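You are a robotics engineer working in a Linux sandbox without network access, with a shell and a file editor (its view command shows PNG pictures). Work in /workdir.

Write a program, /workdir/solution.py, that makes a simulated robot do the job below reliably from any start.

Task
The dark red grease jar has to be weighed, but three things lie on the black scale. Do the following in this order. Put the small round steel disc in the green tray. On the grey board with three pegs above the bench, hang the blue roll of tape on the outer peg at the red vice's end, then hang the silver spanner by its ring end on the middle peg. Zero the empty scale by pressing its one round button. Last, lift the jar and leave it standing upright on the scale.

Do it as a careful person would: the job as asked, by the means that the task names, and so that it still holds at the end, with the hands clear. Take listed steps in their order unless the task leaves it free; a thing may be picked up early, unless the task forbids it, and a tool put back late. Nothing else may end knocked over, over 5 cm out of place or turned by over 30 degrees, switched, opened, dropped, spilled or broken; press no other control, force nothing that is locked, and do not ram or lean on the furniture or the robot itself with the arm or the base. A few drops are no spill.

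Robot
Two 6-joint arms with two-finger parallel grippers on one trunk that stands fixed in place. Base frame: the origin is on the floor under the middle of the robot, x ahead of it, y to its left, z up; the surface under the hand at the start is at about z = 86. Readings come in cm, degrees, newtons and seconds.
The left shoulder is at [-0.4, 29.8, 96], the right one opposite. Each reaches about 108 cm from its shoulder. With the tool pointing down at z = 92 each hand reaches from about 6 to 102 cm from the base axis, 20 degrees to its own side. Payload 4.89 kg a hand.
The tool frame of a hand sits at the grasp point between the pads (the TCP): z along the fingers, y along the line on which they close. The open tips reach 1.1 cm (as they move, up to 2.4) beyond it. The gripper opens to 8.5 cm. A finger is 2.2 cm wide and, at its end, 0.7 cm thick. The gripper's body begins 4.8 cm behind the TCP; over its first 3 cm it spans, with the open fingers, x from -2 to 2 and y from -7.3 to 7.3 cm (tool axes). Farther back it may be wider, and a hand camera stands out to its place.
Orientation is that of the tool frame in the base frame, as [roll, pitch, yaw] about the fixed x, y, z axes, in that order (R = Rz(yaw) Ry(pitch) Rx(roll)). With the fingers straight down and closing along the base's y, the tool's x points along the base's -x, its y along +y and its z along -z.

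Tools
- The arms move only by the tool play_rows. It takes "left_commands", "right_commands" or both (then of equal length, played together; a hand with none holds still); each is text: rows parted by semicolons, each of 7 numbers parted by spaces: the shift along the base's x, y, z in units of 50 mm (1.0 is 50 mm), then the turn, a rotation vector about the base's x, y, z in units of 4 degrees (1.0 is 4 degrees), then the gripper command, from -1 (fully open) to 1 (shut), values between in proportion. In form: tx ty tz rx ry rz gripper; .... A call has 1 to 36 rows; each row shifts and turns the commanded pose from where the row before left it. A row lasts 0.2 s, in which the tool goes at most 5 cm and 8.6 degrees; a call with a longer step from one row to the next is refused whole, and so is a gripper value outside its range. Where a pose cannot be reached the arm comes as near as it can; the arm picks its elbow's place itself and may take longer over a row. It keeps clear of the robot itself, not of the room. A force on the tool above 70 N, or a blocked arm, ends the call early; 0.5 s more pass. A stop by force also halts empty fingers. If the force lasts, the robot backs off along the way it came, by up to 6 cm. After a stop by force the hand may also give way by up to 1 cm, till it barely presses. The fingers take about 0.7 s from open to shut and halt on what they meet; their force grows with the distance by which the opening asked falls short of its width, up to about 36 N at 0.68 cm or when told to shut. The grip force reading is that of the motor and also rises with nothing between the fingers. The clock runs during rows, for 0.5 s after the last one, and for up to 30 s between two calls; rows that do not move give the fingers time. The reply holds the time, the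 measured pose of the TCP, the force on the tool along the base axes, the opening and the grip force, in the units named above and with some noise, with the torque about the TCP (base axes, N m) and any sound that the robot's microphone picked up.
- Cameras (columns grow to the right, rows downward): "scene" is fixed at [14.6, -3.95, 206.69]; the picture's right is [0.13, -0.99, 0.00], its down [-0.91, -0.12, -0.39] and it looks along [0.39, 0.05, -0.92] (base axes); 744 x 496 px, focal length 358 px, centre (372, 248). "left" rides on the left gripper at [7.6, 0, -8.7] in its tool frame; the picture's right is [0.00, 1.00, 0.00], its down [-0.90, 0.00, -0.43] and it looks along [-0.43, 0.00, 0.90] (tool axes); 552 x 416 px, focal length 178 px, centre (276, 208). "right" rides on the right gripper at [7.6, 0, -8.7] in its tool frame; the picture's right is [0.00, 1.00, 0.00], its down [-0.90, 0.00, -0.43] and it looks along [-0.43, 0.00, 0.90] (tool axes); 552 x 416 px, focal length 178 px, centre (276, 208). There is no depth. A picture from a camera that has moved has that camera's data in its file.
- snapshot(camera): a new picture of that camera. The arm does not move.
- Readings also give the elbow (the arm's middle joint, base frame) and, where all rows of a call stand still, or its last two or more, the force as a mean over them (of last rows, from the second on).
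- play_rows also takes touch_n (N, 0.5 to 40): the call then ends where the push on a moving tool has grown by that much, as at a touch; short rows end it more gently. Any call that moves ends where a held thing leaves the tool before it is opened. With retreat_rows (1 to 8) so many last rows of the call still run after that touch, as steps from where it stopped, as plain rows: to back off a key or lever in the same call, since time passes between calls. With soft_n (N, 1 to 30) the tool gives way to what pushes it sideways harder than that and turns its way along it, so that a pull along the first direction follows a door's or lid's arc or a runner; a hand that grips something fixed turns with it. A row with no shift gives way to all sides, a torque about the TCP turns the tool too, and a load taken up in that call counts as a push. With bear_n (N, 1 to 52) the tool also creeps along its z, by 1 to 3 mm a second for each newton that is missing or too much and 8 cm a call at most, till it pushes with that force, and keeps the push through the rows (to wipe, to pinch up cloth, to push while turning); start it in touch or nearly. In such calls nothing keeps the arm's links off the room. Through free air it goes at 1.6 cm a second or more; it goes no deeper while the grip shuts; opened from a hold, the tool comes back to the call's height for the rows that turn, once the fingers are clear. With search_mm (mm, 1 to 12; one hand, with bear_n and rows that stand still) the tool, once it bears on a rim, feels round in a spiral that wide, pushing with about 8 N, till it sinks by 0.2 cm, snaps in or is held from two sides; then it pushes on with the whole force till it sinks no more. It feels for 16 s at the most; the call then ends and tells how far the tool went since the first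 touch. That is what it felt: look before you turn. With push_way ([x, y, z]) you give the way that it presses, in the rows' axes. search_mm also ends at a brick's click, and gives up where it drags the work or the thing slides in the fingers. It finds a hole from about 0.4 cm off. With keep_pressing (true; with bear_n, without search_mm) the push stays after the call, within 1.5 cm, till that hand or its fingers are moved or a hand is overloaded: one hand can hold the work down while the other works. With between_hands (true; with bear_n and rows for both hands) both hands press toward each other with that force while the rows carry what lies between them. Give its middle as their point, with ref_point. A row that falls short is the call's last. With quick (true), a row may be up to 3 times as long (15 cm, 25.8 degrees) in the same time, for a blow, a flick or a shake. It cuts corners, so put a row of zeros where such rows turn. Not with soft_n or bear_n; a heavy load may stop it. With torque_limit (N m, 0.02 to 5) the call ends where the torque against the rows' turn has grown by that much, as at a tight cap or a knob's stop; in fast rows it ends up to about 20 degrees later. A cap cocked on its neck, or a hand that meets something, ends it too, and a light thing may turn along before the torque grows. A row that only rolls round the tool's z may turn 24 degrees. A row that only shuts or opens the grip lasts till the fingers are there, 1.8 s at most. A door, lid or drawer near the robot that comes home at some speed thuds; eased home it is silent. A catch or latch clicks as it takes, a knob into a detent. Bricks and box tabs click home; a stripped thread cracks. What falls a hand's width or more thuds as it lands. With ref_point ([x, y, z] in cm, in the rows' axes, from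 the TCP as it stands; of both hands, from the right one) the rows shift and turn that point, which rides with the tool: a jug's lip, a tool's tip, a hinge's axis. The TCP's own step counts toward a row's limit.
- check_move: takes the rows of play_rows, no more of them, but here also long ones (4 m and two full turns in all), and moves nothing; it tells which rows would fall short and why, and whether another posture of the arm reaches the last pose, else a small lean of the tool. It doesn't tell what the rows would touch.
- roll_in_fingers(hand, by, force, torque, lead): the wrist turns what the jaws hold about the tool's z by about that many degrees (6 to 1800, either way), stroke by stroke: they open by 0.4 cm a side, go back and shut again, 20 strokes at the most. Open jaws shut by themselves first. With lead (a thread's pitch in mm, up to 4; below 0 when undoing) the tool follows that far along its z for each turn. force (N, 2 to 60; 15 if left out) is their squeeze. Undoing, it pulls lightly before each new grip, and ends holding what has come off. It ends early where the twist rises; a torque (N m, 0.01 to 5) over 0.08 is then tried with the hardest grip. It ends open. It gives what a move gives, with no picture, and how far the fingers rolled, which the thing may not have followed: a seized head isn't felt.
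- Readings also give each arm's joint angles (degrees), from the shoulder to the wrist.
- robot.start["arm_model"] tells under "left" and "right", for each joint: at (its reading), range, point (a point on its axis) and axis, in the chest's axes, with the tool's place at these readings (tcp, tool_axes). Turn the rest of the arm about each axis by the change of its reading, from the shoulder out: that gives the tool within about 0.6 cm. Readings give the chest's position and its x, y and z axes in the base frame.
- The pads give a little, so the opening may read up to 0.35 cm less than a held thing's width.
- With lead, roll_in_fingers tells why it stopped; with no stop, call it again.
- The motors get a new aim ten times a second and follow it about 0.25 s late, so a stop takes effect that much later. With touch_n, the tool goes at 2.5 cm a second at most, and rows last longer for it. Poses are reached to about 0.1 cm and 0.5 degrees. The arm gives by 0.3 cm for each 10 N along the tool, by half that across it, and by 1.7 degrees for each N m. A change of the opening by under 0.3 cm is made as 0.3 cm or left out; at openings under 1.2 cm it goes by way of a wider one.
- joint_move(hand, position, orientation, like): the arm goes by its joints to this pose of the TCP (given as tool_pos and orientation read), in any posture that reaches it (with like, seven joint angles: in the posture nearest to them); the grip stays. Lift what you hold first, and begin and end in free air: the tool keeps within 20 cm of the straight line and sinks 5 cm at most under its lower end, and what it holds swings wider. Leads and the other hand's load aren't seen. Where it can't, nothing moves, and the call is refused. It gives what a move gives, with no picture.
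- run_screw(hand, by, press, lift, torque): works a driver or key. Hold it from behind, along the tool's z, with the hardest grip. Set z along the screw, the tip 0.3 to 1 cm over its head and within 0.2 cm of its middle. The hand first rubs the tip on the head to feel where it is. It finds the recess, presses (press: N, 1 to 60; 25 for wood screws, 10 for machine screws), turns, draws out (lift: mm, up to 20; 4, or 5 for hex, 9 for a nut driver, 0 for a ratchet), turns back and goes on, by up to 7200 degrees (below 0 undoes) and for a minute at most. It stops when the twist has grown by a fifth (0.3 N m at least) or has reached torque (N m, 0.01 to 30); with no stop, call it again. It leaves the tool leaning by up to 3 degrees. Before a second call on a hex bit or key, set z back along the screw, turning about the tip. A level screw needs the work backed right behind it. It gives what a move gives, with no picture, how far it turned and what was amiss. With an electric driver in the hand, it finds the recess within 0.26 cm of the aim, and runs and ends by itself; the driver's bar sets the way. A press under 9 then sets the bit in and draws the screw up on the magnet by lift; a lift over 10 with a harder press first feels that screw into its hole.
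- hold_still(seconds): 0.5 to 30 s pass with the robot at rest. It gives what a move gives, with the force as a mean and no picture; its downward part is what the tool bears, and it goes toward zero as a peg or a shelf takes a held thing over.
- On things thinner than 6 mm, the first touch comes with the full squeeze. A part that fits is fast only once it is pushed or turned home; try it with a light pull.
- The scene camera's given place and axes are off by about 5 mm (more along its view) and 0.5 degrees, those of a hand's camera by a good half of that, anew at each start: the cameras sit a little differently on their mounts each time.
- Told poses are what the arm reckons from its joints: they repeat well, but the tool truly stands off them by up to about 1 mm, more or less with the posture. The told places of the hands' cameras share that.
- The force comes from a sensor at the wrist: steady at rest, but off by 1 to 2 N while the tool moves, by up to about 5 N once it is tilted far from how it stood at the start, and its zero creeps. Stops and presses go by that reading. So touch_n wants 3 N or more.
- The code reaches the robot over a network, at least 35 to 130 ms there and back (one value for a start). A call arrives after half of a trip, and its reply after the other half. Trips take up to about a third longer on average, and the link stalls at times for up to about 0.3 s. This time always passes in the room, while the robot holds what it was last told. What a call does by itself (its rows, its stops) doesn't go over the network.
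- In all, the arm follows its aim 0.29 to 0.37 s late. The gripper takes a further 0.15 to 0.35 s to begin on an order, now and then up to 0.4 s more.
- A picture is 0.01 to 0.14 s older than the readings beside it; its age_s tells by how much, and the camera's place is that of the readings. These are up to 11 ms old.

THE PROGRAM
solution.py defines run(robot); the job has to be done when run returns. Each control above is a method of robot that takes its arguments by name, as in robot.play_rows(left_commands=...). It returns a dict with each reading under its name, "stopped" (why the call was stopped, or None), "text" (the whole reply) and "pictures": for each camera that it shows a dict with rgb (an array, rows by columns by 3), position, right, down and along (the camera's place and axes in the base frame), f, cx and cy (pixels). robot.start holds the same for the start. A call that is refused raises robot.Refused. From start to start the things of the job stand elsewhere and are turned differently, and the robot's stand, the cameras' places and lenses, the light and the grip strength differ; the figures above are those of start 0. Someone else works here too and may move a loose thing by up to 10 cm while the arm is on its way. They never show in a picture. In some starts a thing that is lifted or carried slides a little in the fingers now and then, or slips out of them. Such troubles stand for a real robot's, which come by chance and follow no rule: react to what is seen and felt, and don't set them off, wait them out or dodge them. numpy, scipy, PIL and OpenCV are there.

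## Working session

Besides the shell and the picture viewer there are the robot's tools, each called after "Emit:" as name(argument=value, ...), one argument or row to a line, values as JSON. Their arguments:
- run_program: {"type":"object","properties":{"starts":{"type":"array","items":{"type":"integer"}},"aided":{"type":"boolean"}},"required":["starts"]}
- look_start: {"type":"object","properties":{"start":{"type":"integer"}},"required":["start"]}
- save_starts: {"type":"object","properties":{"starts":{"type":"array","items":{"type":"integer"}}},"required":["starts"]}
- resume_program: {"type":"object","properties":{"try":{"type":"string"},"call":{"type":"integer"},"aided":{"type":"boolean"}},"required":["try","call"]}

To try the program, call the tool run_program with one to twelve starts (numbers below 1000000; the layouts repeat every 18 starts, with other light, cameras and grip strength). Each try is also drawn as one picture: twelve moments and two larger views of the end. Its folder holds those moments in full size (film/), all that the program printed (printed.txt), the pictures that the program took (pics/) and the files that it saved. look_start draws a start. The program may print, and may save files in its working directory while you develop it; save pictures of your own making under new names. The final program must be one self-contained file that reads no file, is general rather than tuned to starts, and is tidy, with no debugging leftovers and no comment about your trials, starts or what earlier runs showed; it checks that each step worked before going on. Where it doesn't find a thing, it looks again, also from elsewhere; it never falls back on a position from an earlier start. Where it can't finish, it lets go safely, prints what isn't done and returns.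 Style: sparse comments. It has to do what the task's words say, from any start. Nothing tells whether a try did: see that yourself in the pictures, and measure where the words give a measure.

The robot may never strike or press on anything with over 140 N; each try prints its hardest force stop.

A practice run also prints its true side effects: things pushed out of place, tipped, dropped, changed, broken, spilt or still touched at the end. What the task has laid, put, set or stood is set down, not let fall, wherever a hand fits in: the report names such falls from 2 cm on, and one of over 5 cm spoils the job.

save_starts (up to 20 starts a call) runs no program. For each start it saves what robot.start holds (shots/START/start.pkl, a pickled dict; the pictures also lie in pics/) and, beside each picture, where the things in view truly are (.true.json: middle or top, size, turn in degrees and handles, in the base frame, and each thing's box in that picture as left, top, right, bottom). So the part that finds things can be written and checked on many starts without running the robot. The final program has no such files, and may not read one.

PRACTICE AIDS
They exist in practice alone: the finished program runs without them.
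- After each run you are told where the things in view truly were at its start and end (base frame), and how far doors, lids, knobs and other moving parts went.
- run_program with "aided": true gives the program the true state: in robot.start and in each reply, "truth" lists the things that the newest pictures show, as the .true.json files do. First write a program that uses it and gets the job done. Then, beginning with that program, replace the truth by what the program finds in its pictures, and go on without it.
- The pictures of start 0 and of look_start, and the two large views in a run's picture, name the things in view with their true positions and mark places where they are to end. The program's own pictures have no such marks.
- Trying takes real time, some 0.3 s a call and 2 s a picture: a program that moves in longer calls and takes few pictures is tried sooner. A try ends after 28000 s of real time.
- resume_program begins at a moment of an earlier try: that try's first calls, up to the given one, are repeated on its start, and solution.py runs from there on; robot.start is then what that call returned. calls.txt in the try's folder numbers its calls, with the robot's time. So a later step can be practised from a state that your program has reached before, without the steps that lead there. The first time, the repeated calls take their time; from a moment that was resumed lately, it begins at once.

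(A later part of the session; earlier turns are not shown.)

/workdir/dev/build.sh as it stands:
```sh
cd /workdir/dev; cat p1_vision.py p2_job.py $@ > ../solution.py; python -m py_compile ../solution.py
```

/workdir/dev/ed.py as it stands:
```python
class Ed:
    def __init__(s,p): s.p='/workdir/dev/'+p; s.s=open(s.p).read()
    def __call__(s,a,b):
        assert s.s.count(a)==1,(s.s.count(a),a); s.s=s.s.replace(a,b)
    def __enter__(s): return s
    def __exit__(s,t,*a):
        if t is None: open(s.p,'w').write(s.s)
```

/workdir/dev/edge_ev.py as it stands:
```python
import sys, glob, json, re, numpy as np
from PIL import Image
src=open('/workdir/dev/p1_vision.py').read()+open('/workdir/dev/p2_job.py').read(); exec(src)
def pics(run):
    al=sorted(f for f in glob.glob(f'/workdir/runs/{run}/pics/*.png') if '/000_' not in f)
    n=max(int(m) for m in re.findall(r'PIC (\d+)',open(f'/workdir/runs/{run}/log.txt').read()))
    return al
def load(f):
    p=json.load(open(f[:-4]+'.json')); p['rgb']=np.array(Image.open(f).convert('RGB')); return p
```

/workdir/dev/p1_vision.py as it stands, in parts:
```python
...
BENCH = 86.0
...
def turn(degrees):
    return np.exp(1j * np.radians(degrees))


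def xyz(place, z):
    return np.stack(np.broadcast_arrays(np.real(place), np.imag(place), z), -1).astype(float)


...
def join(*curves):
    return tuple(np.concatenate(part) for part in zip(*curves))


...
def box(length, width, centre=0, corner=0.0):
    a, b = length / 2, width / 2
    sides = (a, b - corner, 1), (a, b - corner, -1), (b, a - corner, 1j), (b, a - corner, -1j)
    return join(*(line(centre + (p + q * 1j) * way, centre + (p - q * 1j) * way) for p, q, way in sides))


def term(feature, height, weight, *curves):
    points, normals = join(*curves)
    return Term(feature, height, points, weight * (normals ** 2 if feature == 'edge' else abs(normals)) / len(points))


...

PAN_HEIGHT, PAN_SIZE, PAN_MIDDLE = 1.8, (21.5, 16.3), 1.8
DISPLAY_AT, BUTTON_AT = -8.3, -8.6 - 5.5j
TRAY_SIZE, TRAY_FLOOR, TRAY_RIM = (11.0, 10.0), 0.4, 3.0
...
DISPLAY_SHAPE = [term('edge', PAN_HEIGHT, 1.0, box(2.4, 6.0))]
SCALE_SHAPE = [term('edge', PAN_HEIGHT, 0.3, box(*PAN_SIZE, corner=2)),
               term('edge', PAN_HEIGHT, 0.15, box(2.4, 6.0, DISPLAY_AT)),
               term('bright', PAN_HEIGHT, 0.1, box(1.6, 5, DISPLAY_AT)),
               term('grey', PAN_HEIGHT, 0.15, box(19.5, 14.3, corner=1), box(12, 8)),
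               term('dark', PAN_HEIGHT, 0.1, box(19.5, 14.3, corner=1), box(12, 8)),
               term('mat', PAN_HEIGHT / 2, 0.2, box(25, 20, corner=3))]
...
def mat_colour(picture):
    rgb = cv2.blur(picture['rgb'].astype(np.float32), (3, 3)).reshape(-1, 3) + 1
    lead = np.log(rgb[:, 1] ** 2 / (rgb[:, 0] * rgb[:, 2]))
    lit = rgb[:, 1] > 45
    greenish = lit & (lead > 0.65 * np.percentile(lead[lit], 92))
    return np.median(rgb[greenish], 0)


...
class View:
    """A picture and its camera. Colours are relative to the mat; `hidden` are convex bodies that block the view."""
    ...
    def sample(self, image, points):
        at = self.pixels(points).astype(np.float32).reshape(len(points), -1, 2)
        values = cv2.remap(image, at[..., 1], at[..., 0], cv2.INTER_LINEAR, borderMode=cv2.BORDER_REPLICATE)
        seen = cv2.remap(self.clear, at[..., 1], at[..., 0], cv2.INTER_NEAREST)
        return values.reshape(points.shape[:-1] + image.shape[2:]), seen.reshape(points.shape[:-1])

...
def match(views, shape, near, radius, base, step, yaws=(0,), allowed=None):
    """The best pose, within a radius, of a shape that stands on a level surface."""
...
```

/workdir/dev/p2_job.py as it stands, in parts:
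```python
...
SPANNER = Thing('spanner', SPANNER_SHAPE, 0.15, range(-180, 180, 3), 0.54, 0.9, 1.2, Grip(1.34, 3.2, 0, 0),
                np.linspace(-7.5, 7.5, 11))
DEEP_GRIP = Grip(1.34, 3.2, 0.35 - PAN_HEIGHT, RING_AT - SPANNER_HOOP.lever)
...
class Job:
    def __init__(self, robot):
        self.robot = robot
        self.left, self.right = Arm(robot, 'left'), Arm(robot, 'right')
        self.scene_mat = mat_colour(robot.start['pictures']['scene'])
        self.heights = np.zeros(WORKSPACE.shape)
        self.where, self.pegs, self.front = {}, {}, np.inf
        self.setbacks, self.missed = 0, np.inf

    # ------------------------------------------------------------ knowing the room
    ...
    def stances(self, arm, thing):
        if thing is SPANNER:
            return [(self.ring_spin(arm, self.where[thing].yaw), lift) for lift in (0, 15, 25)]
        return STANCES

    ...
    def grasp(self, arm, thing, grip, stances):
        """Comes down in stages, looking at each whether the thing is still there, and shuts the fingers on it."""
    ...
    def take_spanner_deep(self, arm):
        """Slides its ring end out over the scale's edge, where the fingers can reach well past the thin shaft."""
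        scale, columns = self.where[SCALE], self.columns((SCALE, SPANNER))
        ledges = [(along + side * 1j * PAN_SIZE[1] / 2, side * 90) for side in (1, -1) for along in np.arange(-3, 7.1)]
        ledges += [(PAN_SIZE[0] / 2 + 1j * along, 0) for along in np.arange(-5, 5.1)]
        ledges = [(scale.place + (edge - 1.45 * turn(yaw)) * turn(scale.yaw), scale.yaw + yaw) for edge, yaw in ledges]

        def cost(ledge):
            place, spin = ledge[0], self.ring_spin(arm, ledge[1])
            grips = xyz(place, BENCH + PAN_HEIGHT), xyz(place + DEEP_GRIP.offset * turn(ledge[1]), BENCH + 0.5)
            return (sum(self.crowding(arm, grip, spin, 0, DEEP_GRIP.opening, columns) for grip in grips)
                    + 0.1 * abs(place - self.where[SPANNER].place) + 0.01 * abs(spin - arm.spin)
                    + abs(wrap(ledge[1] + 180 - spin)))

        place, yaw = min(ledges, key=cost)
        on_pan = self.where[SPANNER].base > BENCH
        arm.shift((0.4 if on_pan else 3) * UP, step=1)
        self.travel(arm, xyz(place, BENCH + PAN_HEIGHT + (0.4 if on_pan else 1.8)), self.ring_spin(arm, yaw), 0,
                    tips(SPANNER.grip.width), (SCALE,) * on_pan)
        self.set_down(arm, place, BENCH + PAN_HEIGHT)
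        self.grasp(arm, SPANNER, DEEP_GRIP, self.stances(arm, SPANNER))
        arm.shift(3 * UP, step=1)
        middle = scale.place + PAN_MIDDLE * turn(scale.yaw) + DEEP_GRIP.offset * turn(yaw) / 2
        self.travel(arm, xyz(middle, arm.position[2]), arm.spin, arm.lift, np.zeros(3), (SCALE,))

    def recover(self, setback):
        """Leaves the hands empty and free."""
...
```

View /tmp/a.png

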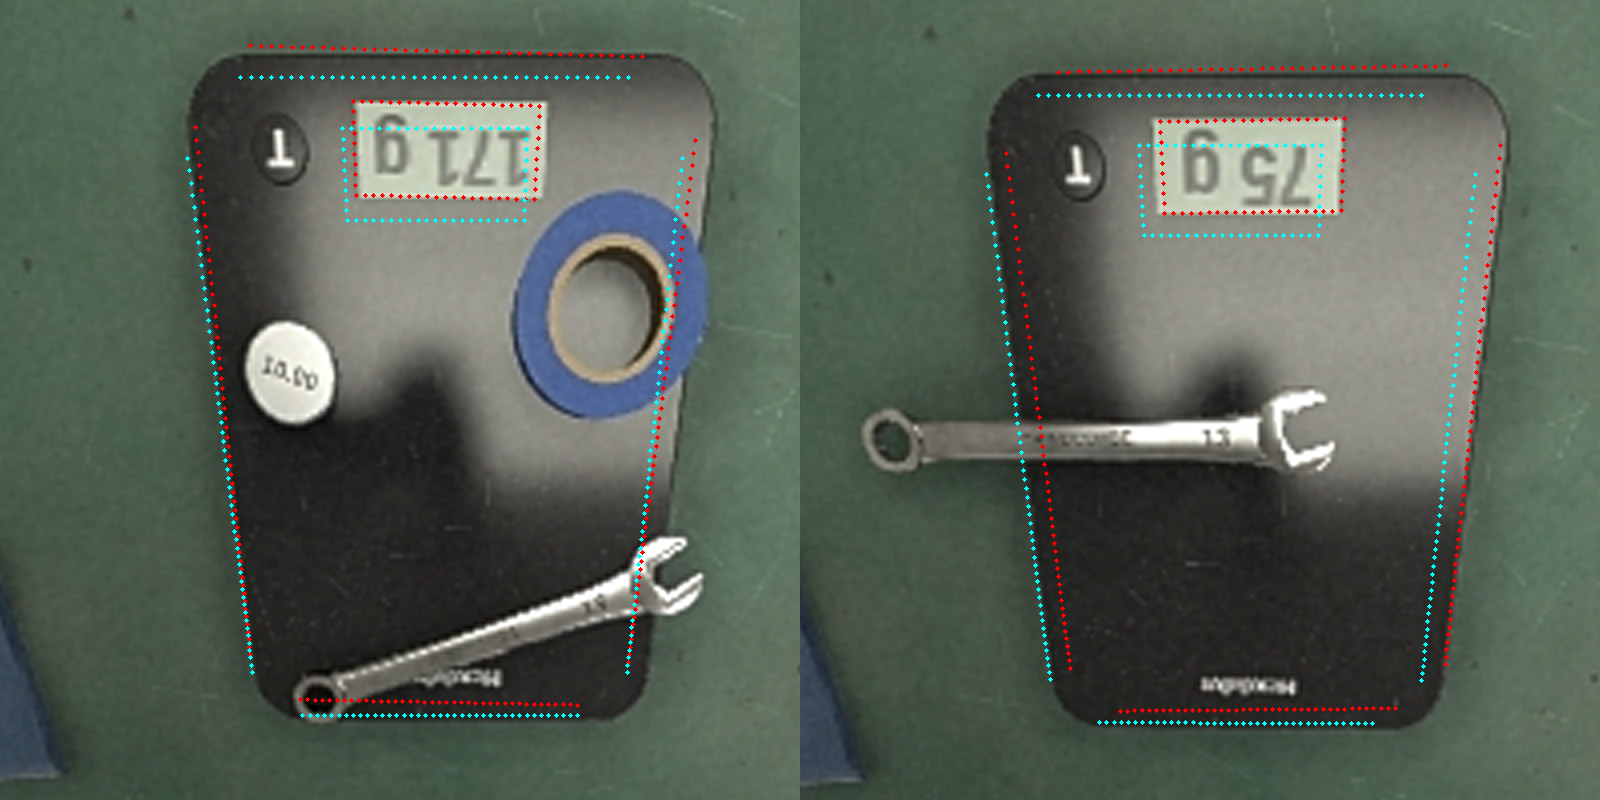

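```bash
cd /workdir; grep -rhoP '\{[^{}]*"parts scale"[^{}]*\}' shots/*/pics/*.true.json 2>/dev/null | head -3; python - <<'E'
import json,glob
seen=set()
for f in glob.glob('/workdir/shots/*/**/*.true.json',recursive=True)+glob.glob('/workdir/start0/**/*.true.json',recursive=True):
    d=json.load(open(f)); 
    for t in (d if isinstance(d,list) else d.get('things',d.get('truth',[]))):
        if 'scale' in t['name']: seen.add((t['name'],str(t.get('size'))))
print(seen)
E
cat > /tmp/e5.py <<'E'
import sys,os; sys.path.insert(0,'/workdir/dev')
from edge_ev import *
from multiprocessing import Pool
def one(d):
    al=sorted(glob.glob(d+'/pics/*right.png')); mat=mat_colour(load(al[0])); out=[]
    for f in al[1:]:
        p=load(f)
        if abs(p['position'][2]-118)<0.3 and p['along'][2]<-0.88 and abs(p['right'][1])>0.99:
            v=View(p,mat); near=complex(*p['position'][:2]); s=match([v],SCALE_SHAPE,near,5,BENCH,0.22,range(-12,13,6))
            if s.score<0.55: continue
            prof=[]
            for way,half,lat in ((1,10.75,5),(-1,10.75,5),(1j,8.15,7),(-1j,8.15,7)):
                t=np.arange(-1.5,1.5,0.04); cells=s.place+((half+t[:,None])+1j*np.linspace(-lat,lat,60))*way*turn(s.yaw)
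                rgb=v.sample(v.rgb,xyz(cells,BENCH+PAN_HEIGHT))[0]; g=np.median(np.log(rgb[...,1]**2/rgb[...,0]/rgb[...,2]),1); b=np.median(np.sqrt(rgb.mean(2)),1)
                k=np.argmax(abs(np.gradient(ndimage.gaussian_filter1d(b,2)))); prof.append(half+t[k])
            disp=match([v],DISPLAY_SHAPE,s.place+DISPLAY_AT*turn(s.yaw),1.5,BENCH,0.08,(s.yaw,))
            out.append('%s %s %.2f at (%.2f %.2f) L %.2f W %.2f  mid off %.2f %.2f disp %.2f %.2f'%(d[-12:],os.path.basename(f)[:3],s.score,s.place.real,s.place.imag,prof[0]+prof[1],prof[2]+prof[3],(prof[0]-prof[1])/2,(prof[2]-prof[3])/2,(disp.place-s.place).real,(disp.place-s.place).imag))
    return out[:1]+out[-1:]
with Pool(2) as P:
    for r in P.map(one,sorted(glob.glob('/workdir/runs/033_*'))): print(*r,sep='\n')
E
python /tmp/e5.py
```

```text
{"name": "parts scale", "centre": [36.4, -10.0, 86.9], "size": [17.0, 22.0, 1.8], "yaw": -90.0, "tilt": 0, "foot_top_z": [86.0, 87.8], "box": [177, 107, 238, 178]}
{"name": "parts scale", "centre": [36.4, -10.0, 86.9], "size": [17.0, 22.0, 1.8], "yaw": -90.0, "tilt": 0, "foot_top_z": [86.0, 87.8], "box": [320, 12, 423, 142]}
{"name": "parts scale", "centre": [36.4, -10.0, 86.9], "size": [17.0, 22.0, 1.8], "yaw": -90.0, "tilt": 0, "foot_top_z": [86.0, 87.8], "box": [423, 187, 538, 282]}
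{('parts scale', '[17.0, 22.0, 1.8]'), ('parts scale pan', '[14.6, 14.0]'), ('parts scale tare button', 'None')}
033_start200 031 0.66 at (30.34 -9.91) L 20.62 W 16.66  mid off 0.58 -0.04 disp -8.54 0.04
033_start200 170 0.72 at (30.34 -9.90) L 20.70 W 16.66  mid off 0.58 -0.04 disp -8.54 0.06
033_start201 031 0.63 at (37.60 -4.02) L 20.94 W 16.94  mid off 0.94 -0.34 disp -8.32 -0.34
033_start201 170 0.74 at (37.63 -4.18) L 20.94 W 16.86  mid off 0.90 -0.18 disp -8.32 -0.12
033_start202 031 0.69 at (41.13 -9.80) L 20.82 W 16.82  mid off 0.76 -0.08 disp -8.43 -0.13
033_start202 184 0.76 at (41.06 -9.80) L 20.78 W 16.78  mid off 0.78 -0.10 disp -8.38 -0.10
033_start203 031 0.62 at (35.36 -15.32) L 20.74 W 16.74  mid off 0.76 0.20 disp -8.38 0.28
033_start203 173 0.71 at (35.39 -15.05) L 20.70 W 16.74  mid off 0.70 -0.08 disp -8.46 0.04
033_start204 032 0.74 at (32.76 -10.17) L 20.34 W 16.34  mid off 0.60 -0.04 disp -8.38 -0.04
033_start204 172 0.81 at (32.82 -10.22) L 20.38 W 16.34  mid off 0.54 0.04 disp -8.46 0.08
033_start205 031 0.69 at (32.51 -14.88) L 20.74 W 16.74  mid off 0.56 -0.04 disp -8.54 0.04
033_start205 174 0.72 at (32.55 -14.90) L 20.74 W 16.70  mid off 0.52 -0.02 disp -8.62 0.04
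033_start206 032 0.65 at (57.58 -10.33) L 20.98 W 16.30  mid off 0.92 -0.02 disp -8.38 0.34
033_start206 239 0.73 at (57.54 -9.82) L 21.02 W 16.94  mid off 0.90 -0.22 disp -8.37 -0.20
033_start207 031 0.69 at (42.58 -13.99) L 20.66 W 16.66  mid off 0.68 0.00 disp -8.40 -0.03
033_start207 172 0.81 at (42.53 -13.97) L 20.66 W 16.66  mid off 0.72 0.00 disp -8.38 0.00
033_start208 031 0.68 at (46.68 -9.95) L 20.98 W 16.94  mid off 0.96 -0.26 disp -8.31 -0.23
033_start208 196 0.75 at (46.76 -10.35) L 20.94 W 16.82  mid off 0.86 0.04 disp -8.36 0.12
033_start209 031 0.64 at (51.14 -9.38) L 21.02 W 16.94  mid off 0.94 -0.42 disp -8.37 -0.37
033_start209 177 0.73 at (51.29 -9.61) L 20.94 W 16.90  mid off 0.78 -0.24 disp -8.49 -0.18
033_start210 031 0.66 at (36.28 -9.73) L 19.50 W 16.78  mid off 0.14 -0.14 disp -8.39 -0.14
033_start210 175 0.70 at (36.27 -9.74) L 20.78 W 16.82  mid off 0.78 -0.12 disp -8.37 -0.11
033_start211 031 0.68 at (45.24 -14.84) L 19.46 W 17.06  mid off 0.16 0.32 disp -8.37 0.37
033_start211 421 0.70 at (45.17 -14.15) L 21.18 W 17.02  mid off 1.06 -0.34 disp -8.31 -0.31
```

```bash
cd /workdir; ls runs/033_start200 shots | head -40 | tr '\n' ' '; cat > /tmp/e6.py <<'E'
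import sys,os; sys.path.insert(0,'/workdir/dev')
from edge_ev import *
from multiprocessing import Pool
def shape(size,disp,dsz):
    return [term('edge', PAN_HEIGHT, 0.3, box(*size, corner=2)),
               term('edge', PAN_HEIGHT, 0.15, box(*dsz, disp)),
               term('bright', PAN_HEIGHT, 0.1, box(1.6, 5, disp)),
               term('grey', PAN_HEIGHT, 0.15, box(19.5, 14.3, corner=1), box(12, 8)),
               term('dark', PAN_HEIGHT, 0.1, box(19.5, 14.3, corner=1), box(12, 8)),
               term('mat', PAN_HEIGHT / 2, 0.2, box(25, 20, corner=3))]
S=[SCALE_SHAPE,shape((21.8,16.8),-8.6,(2.4,6.0)),shape((22,17),-8.6,(2.45,6.15)),shape((21.8,16.8),-8.6,(2.45,6.15))]
T={200:32.3-10j,201:39.8-4.5j,202:43.5-10j,203:37.1-15j,204:34.4-10j,205:34.1-15j,206:59.6-10j,207:44.8-13.7j,208:48.9-10j,209:53.3-10j,210:38.2-10j,211:47.6-15j}
def one(n):
    d='/workdir/runs/033_start%d'%n; al=sorted(glob.glob(d+'/pics/*right.png')); mat=mat_colour(load(al[0])); out=[]
    fs=[f for f in al[1:] for p in [json.load(open(f[:-4]+'.json'))] if abs(p['position'][2]-118)<0.3 and p['along'][2]<-0.88 and abs(p['right'][1])>0.99 and abs(complex(*p['position'][:2])-T[n]+1.8)<2]
    sc=load(d+'/pics/000_scene.png')
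    for v,st,tag in [(View(load(f),mat),0.22,'top') for f in (fs[0],fs[-1])]+[(View(sc,mat_colour(sc)),0.4,'scn')]:
        r=[match([v],s,T[n]-1.8,5,BENCH,st,range(-12,13,6)) for s in S]
        out.append('%d %s '%(n,tag)+' | '.join('%.2f %5.2f %5.2f %4.1f'%(s.score,(s.place-T[n]+1.8).real,(s.place-T[n]).imag,s.yaw) for s in r))
    return out
with Pool(2) as P:
    for r in P.map(one,list(T)): print(*r,sep='\n')
E
python /tmp/e6.py
```

```text
runs/033_start200: calls.txt film film.png pics printed.txt solution.py  shots: 0 1 10 11 12 13 14 15 16 17 2 3 4 5 6 7 8 9 200 top 0.66 -0.18  0.06 -0.2 | 0.74 -0.08  0.07 -0.4 | 0.72 -0.10  0.11 -0.2 | 0.73 -0.09  0.06 -0.4
200 top 0.72 -0.16  0.08 -0.4 | 0.80 -0.09  0.09 -0.3 | 0.78 -0.11  0.14 -0.0 | 0.80 -0.09  0.08 -0.3
200 scn 0.62 -1.69  0.23  0.2 | 0.64 -1.01  0.30  0.6 | 0.66 -1.37  0.29  0.1 | 0.65 -1.28  0.34  0.4
201 top 0.63 -0.42  0.53  0.8 | 0.73 -0.10  0.16  0.1 | 0.75 -0.07  0.14 -0.0 | 0.73 -0.10  0.18 -0.0
201 top 0.73 -0.39  0.07 -0.4 | 0.85 -0.10  0.18  0.0 | 0.86 -0.07  0.14  0.0 | 0.85 -0.10  0.18  0.0
201 scn 0.65 -0.03 -0.28  0.7 | 0.69  0.20 -0.40  0.0 | 0.69  0.20 -0.32  0.2 | 0.69  0.20 -0.40  0.0
202 top 0.69 -0.61  0.13  0.3 | 0.78 -0.33  0.10  0.1 | 0.78 -0.44  0.13  0.0 | 0.78 -0.33  0.12  0.2
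202 top 0.77 -0.62  0.15  0.4 | 0.85 -0.37  0.14  0.4 | 0.86 -0.44  0.09  0.0 | 0.85 -0.38  0.12  0.5
202 scn 0.69 -0.50  0.55  0.0 | 0.71 -0.50  0.40 -0.0 | 0.71 -0.55  0.44 -0.6 | 0.71 -0.49  0.42 -0.3
203 top 0.65  0.04 -0.21 -0.0 | 0.72  0.29 -0.13 -0.3 | 0.72  0.22 -0.08  0.0 | 0.71  0.15 -0.04  0.0
203 top 0.71  0.06 -0.08  0.0 | 0.81  0.32 -0.06  0.1 | 0.79  0.22 -0.08 -0.0 | 0.81  0.32 -0.04 -0.0
203 scn 0.62 -1.65 -0.02  1.4 | 0.64 -1.40 -0.01  0.2 | 0.63 -1.40 -0.10  0.0 | 0.63 -1.38 -0.02  0.3
204 top 0.75  0.19 -0.21 -0.0 | 0.73  0.35 -0.23 -0.2 | 0.70  0.55 -0.31 -0.6 | 0.73  0.35 -0.24 -0.1
204 top 0.81  0.19 -0.21  0.0 | 0.78  0.34 -0.18 -0.0 | 0.74  0.55 -0.31 -0.6 | 0.78  0.34 -0.21 -0.0
204 scn 0.69 -1.55 -0.15  0.0 | 0.73 -1.39 -0.03  0.4 | 0.73 -1.40 -0.10  0.1 | 0.73 -1.37 -0.02  0.2
205 top 0.70  0.17  0.18  0.2 | 0.78  0.33  0.06 -0.1 | 0.75  0.34  0.10 -0.3 | 0.78  0.33  0.06 -0.1
205 top 0.73  0.19  0.14  0.0 | 0.81  0.33  0.06 -0.1 | 0.78  0.34  0.08 -0.0 | 0.81  0.34  0.04 -0.0
205 scn 0.72 -0.01 -1.29 -0.5 | 0.72  0.19 -1.20  0.0 | 0.70  0.18 -1.30 -0.0 | 0.72  0.17 -1.20  0.0
206 top 0.66 -0.17 -0.32 -1.6 | 0.77  0.12 -0.04 -0.0 | 0.77  0.12 -0.04 -0.3 | 0.77  0.11 -0.02 -0.1
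206 top 0.73 -0.17  0.15  0.5 | 0.86  0.11 -0.04 -0.0 | 0.86  0.10 -0.05 -0.3 | 0.86  0.11 -0.02 -0.1
206 scn 0.67 -1.31 -0.68  0.8 | 0.69 -1.00 -0.80  0.0 | 0.69 -1.00 -0.70  0.0 | 0.69 -1.03 -0.79  0.1
207 top 0.70 -0.42 -0.25  0.6 | 0.77 -0.31 -0.27  0.2 | 0.75 -0.28 -0.33  0.2 | 0.77 -0.32 -0.26  0.0
207 top 0.81 -0.41 -0.25  0.3 | 0.87 -0.30 -0.27  0.2 | 0.85 -0.22 -0.30  0.0 | 0.87 -0.30 -0.26  0.0
207 scn 0.68  0.70 -1.51  0.5 | 0.70  0.70 -1.60  0.0 | 0.69  0.64 -1.62  0.8 | 0.70  0.70 -1.60  0.0
208 top 0.68 -0.42  0.04  1.3 | 0.77 -0.10 -0.24 -0.0 | 0.79 -0.08 -0.25 -0.2 | 0.78 -0.10 -0.22 -0.0
208 top 0.75 -0.37 -0.35 -0.6 | 0.86 -0.10 -0.26  0.0 | 0.87 -0.07 -0.28 -0.3 | 0.86 -0.10 -0.26 -0.0
208 scn 0.65 -2.06  0.24  0.3 | 0.71 -1.70  0.40  0.0 | 0.72 -1.78  0.30  0.0 | 0.71 -1.70  0.40  0.0
209 top 0.65 -0.40  0.70 -0.6 | 0.73 -0.09  0.22 -0.4 | 0.76 -0.08  0.18 -0.3 | 0.73 -0.08  0.20 -0.2
209 top 0.73 -0.38  0.40  0.3 | 0.85  0.05  0.18 -0.0 | 0.86 -0.06  0.17 -0.3 | 0.85  0.08  0.19 -0.2
209 scn 0.66 -0.09  0.97 -0.2 | 0.70  0.20  1.20 -0.0 | 0.70  0.20  1.10 -0.0 | 0.70  0.22  1.20  0.0
210 top 0.66 -0.15  0.28  1.0 | 0.75  0.12  0.16  0.1 | 0.74  0.15  0.08 -0.0 | 0.75  0.12  0.18  0.0
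210 top 0.70 -0.06  0.18  0.3 | 0.81  0.12  0.17  0.2 | 0.80  0.14  0.14  0.0 | 0.81  0.12  0.18  0.0
210 scn 0.71  0.08 -0.34  1.5 | 0.72  0.20 -0.40  0.0 | 0.71  0.20 -0.50  0.0 | 0.72  0.22 -0.40  0.0
211 top 0.68 -0.63  0.19 -1.2 | 0.73 -0.31  0.48 -0.1 | 0.76 -0.32  0.53 -0.0 | 0.74 -0.32  0.48  0.0
211 top 0.69 -0.63  0.84  0.7 | 0.77 -0.11  0.50 -0.1 | 0.81 -0.30  0.52 -0.0 | 0.78 -0.11  0.50 -0.2
211 scn 0.67 -1.30  1.05 -0.0 | 0.70 -1.30  1.20  0.0 | 0.71 -1.38  1.10  0.0 | 0.70 -1.30  1.20  0.0
```

```bash
cd /workdir/dev; python - <<'E'
from ed import Ed
with Ed('p1_vision.py') as rep:
    rep("1.8, (21.5, 16.3), 1.8", "1.8, (21.8, 16.8), 1.8")
    rep("DISPLAY_AT, BUTTON_AT = -8.3,", "DISPLAY_AT, BUTTON_AT = -8.6,")
with Ed('p2_job.py') as rep:
    rep("""        self.setbacks, self.missed = 0, np.inf
""", """        self.setbacks, self.missed, self.insets = 0, np.inf, [1.15, 0.65]
""")
    rep("""        ledges = [(scale.place + (edge - 1.45 * turn(yaw)) * turn(scale.yaw), scale.yaw + yaw) for edge, yaw in ledges]
""", """        ledges = [(scale.place + (edge - self.insets[0] * turn(yaw)) * turn(scale.yaw), scale.yaw + yaw)
                  for edge, yaw in ledges]
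""")
    rep("""        self.grasp(arm, SPANNER, DEEP_GRIP, self.stances(arm, SPANNER))
""", """        try:
            self.grasp(arm, SPANNER, DEEP_GRIP, self.stances(arm, SPANNER))
        except Setback:
            self.insets.reverse()
            raise
""")
E
cd ..; sh dev/build.sh; awk 'length>120' solution.py; cp solution.py dev/final_v4.py
```

```text
(no output)
```

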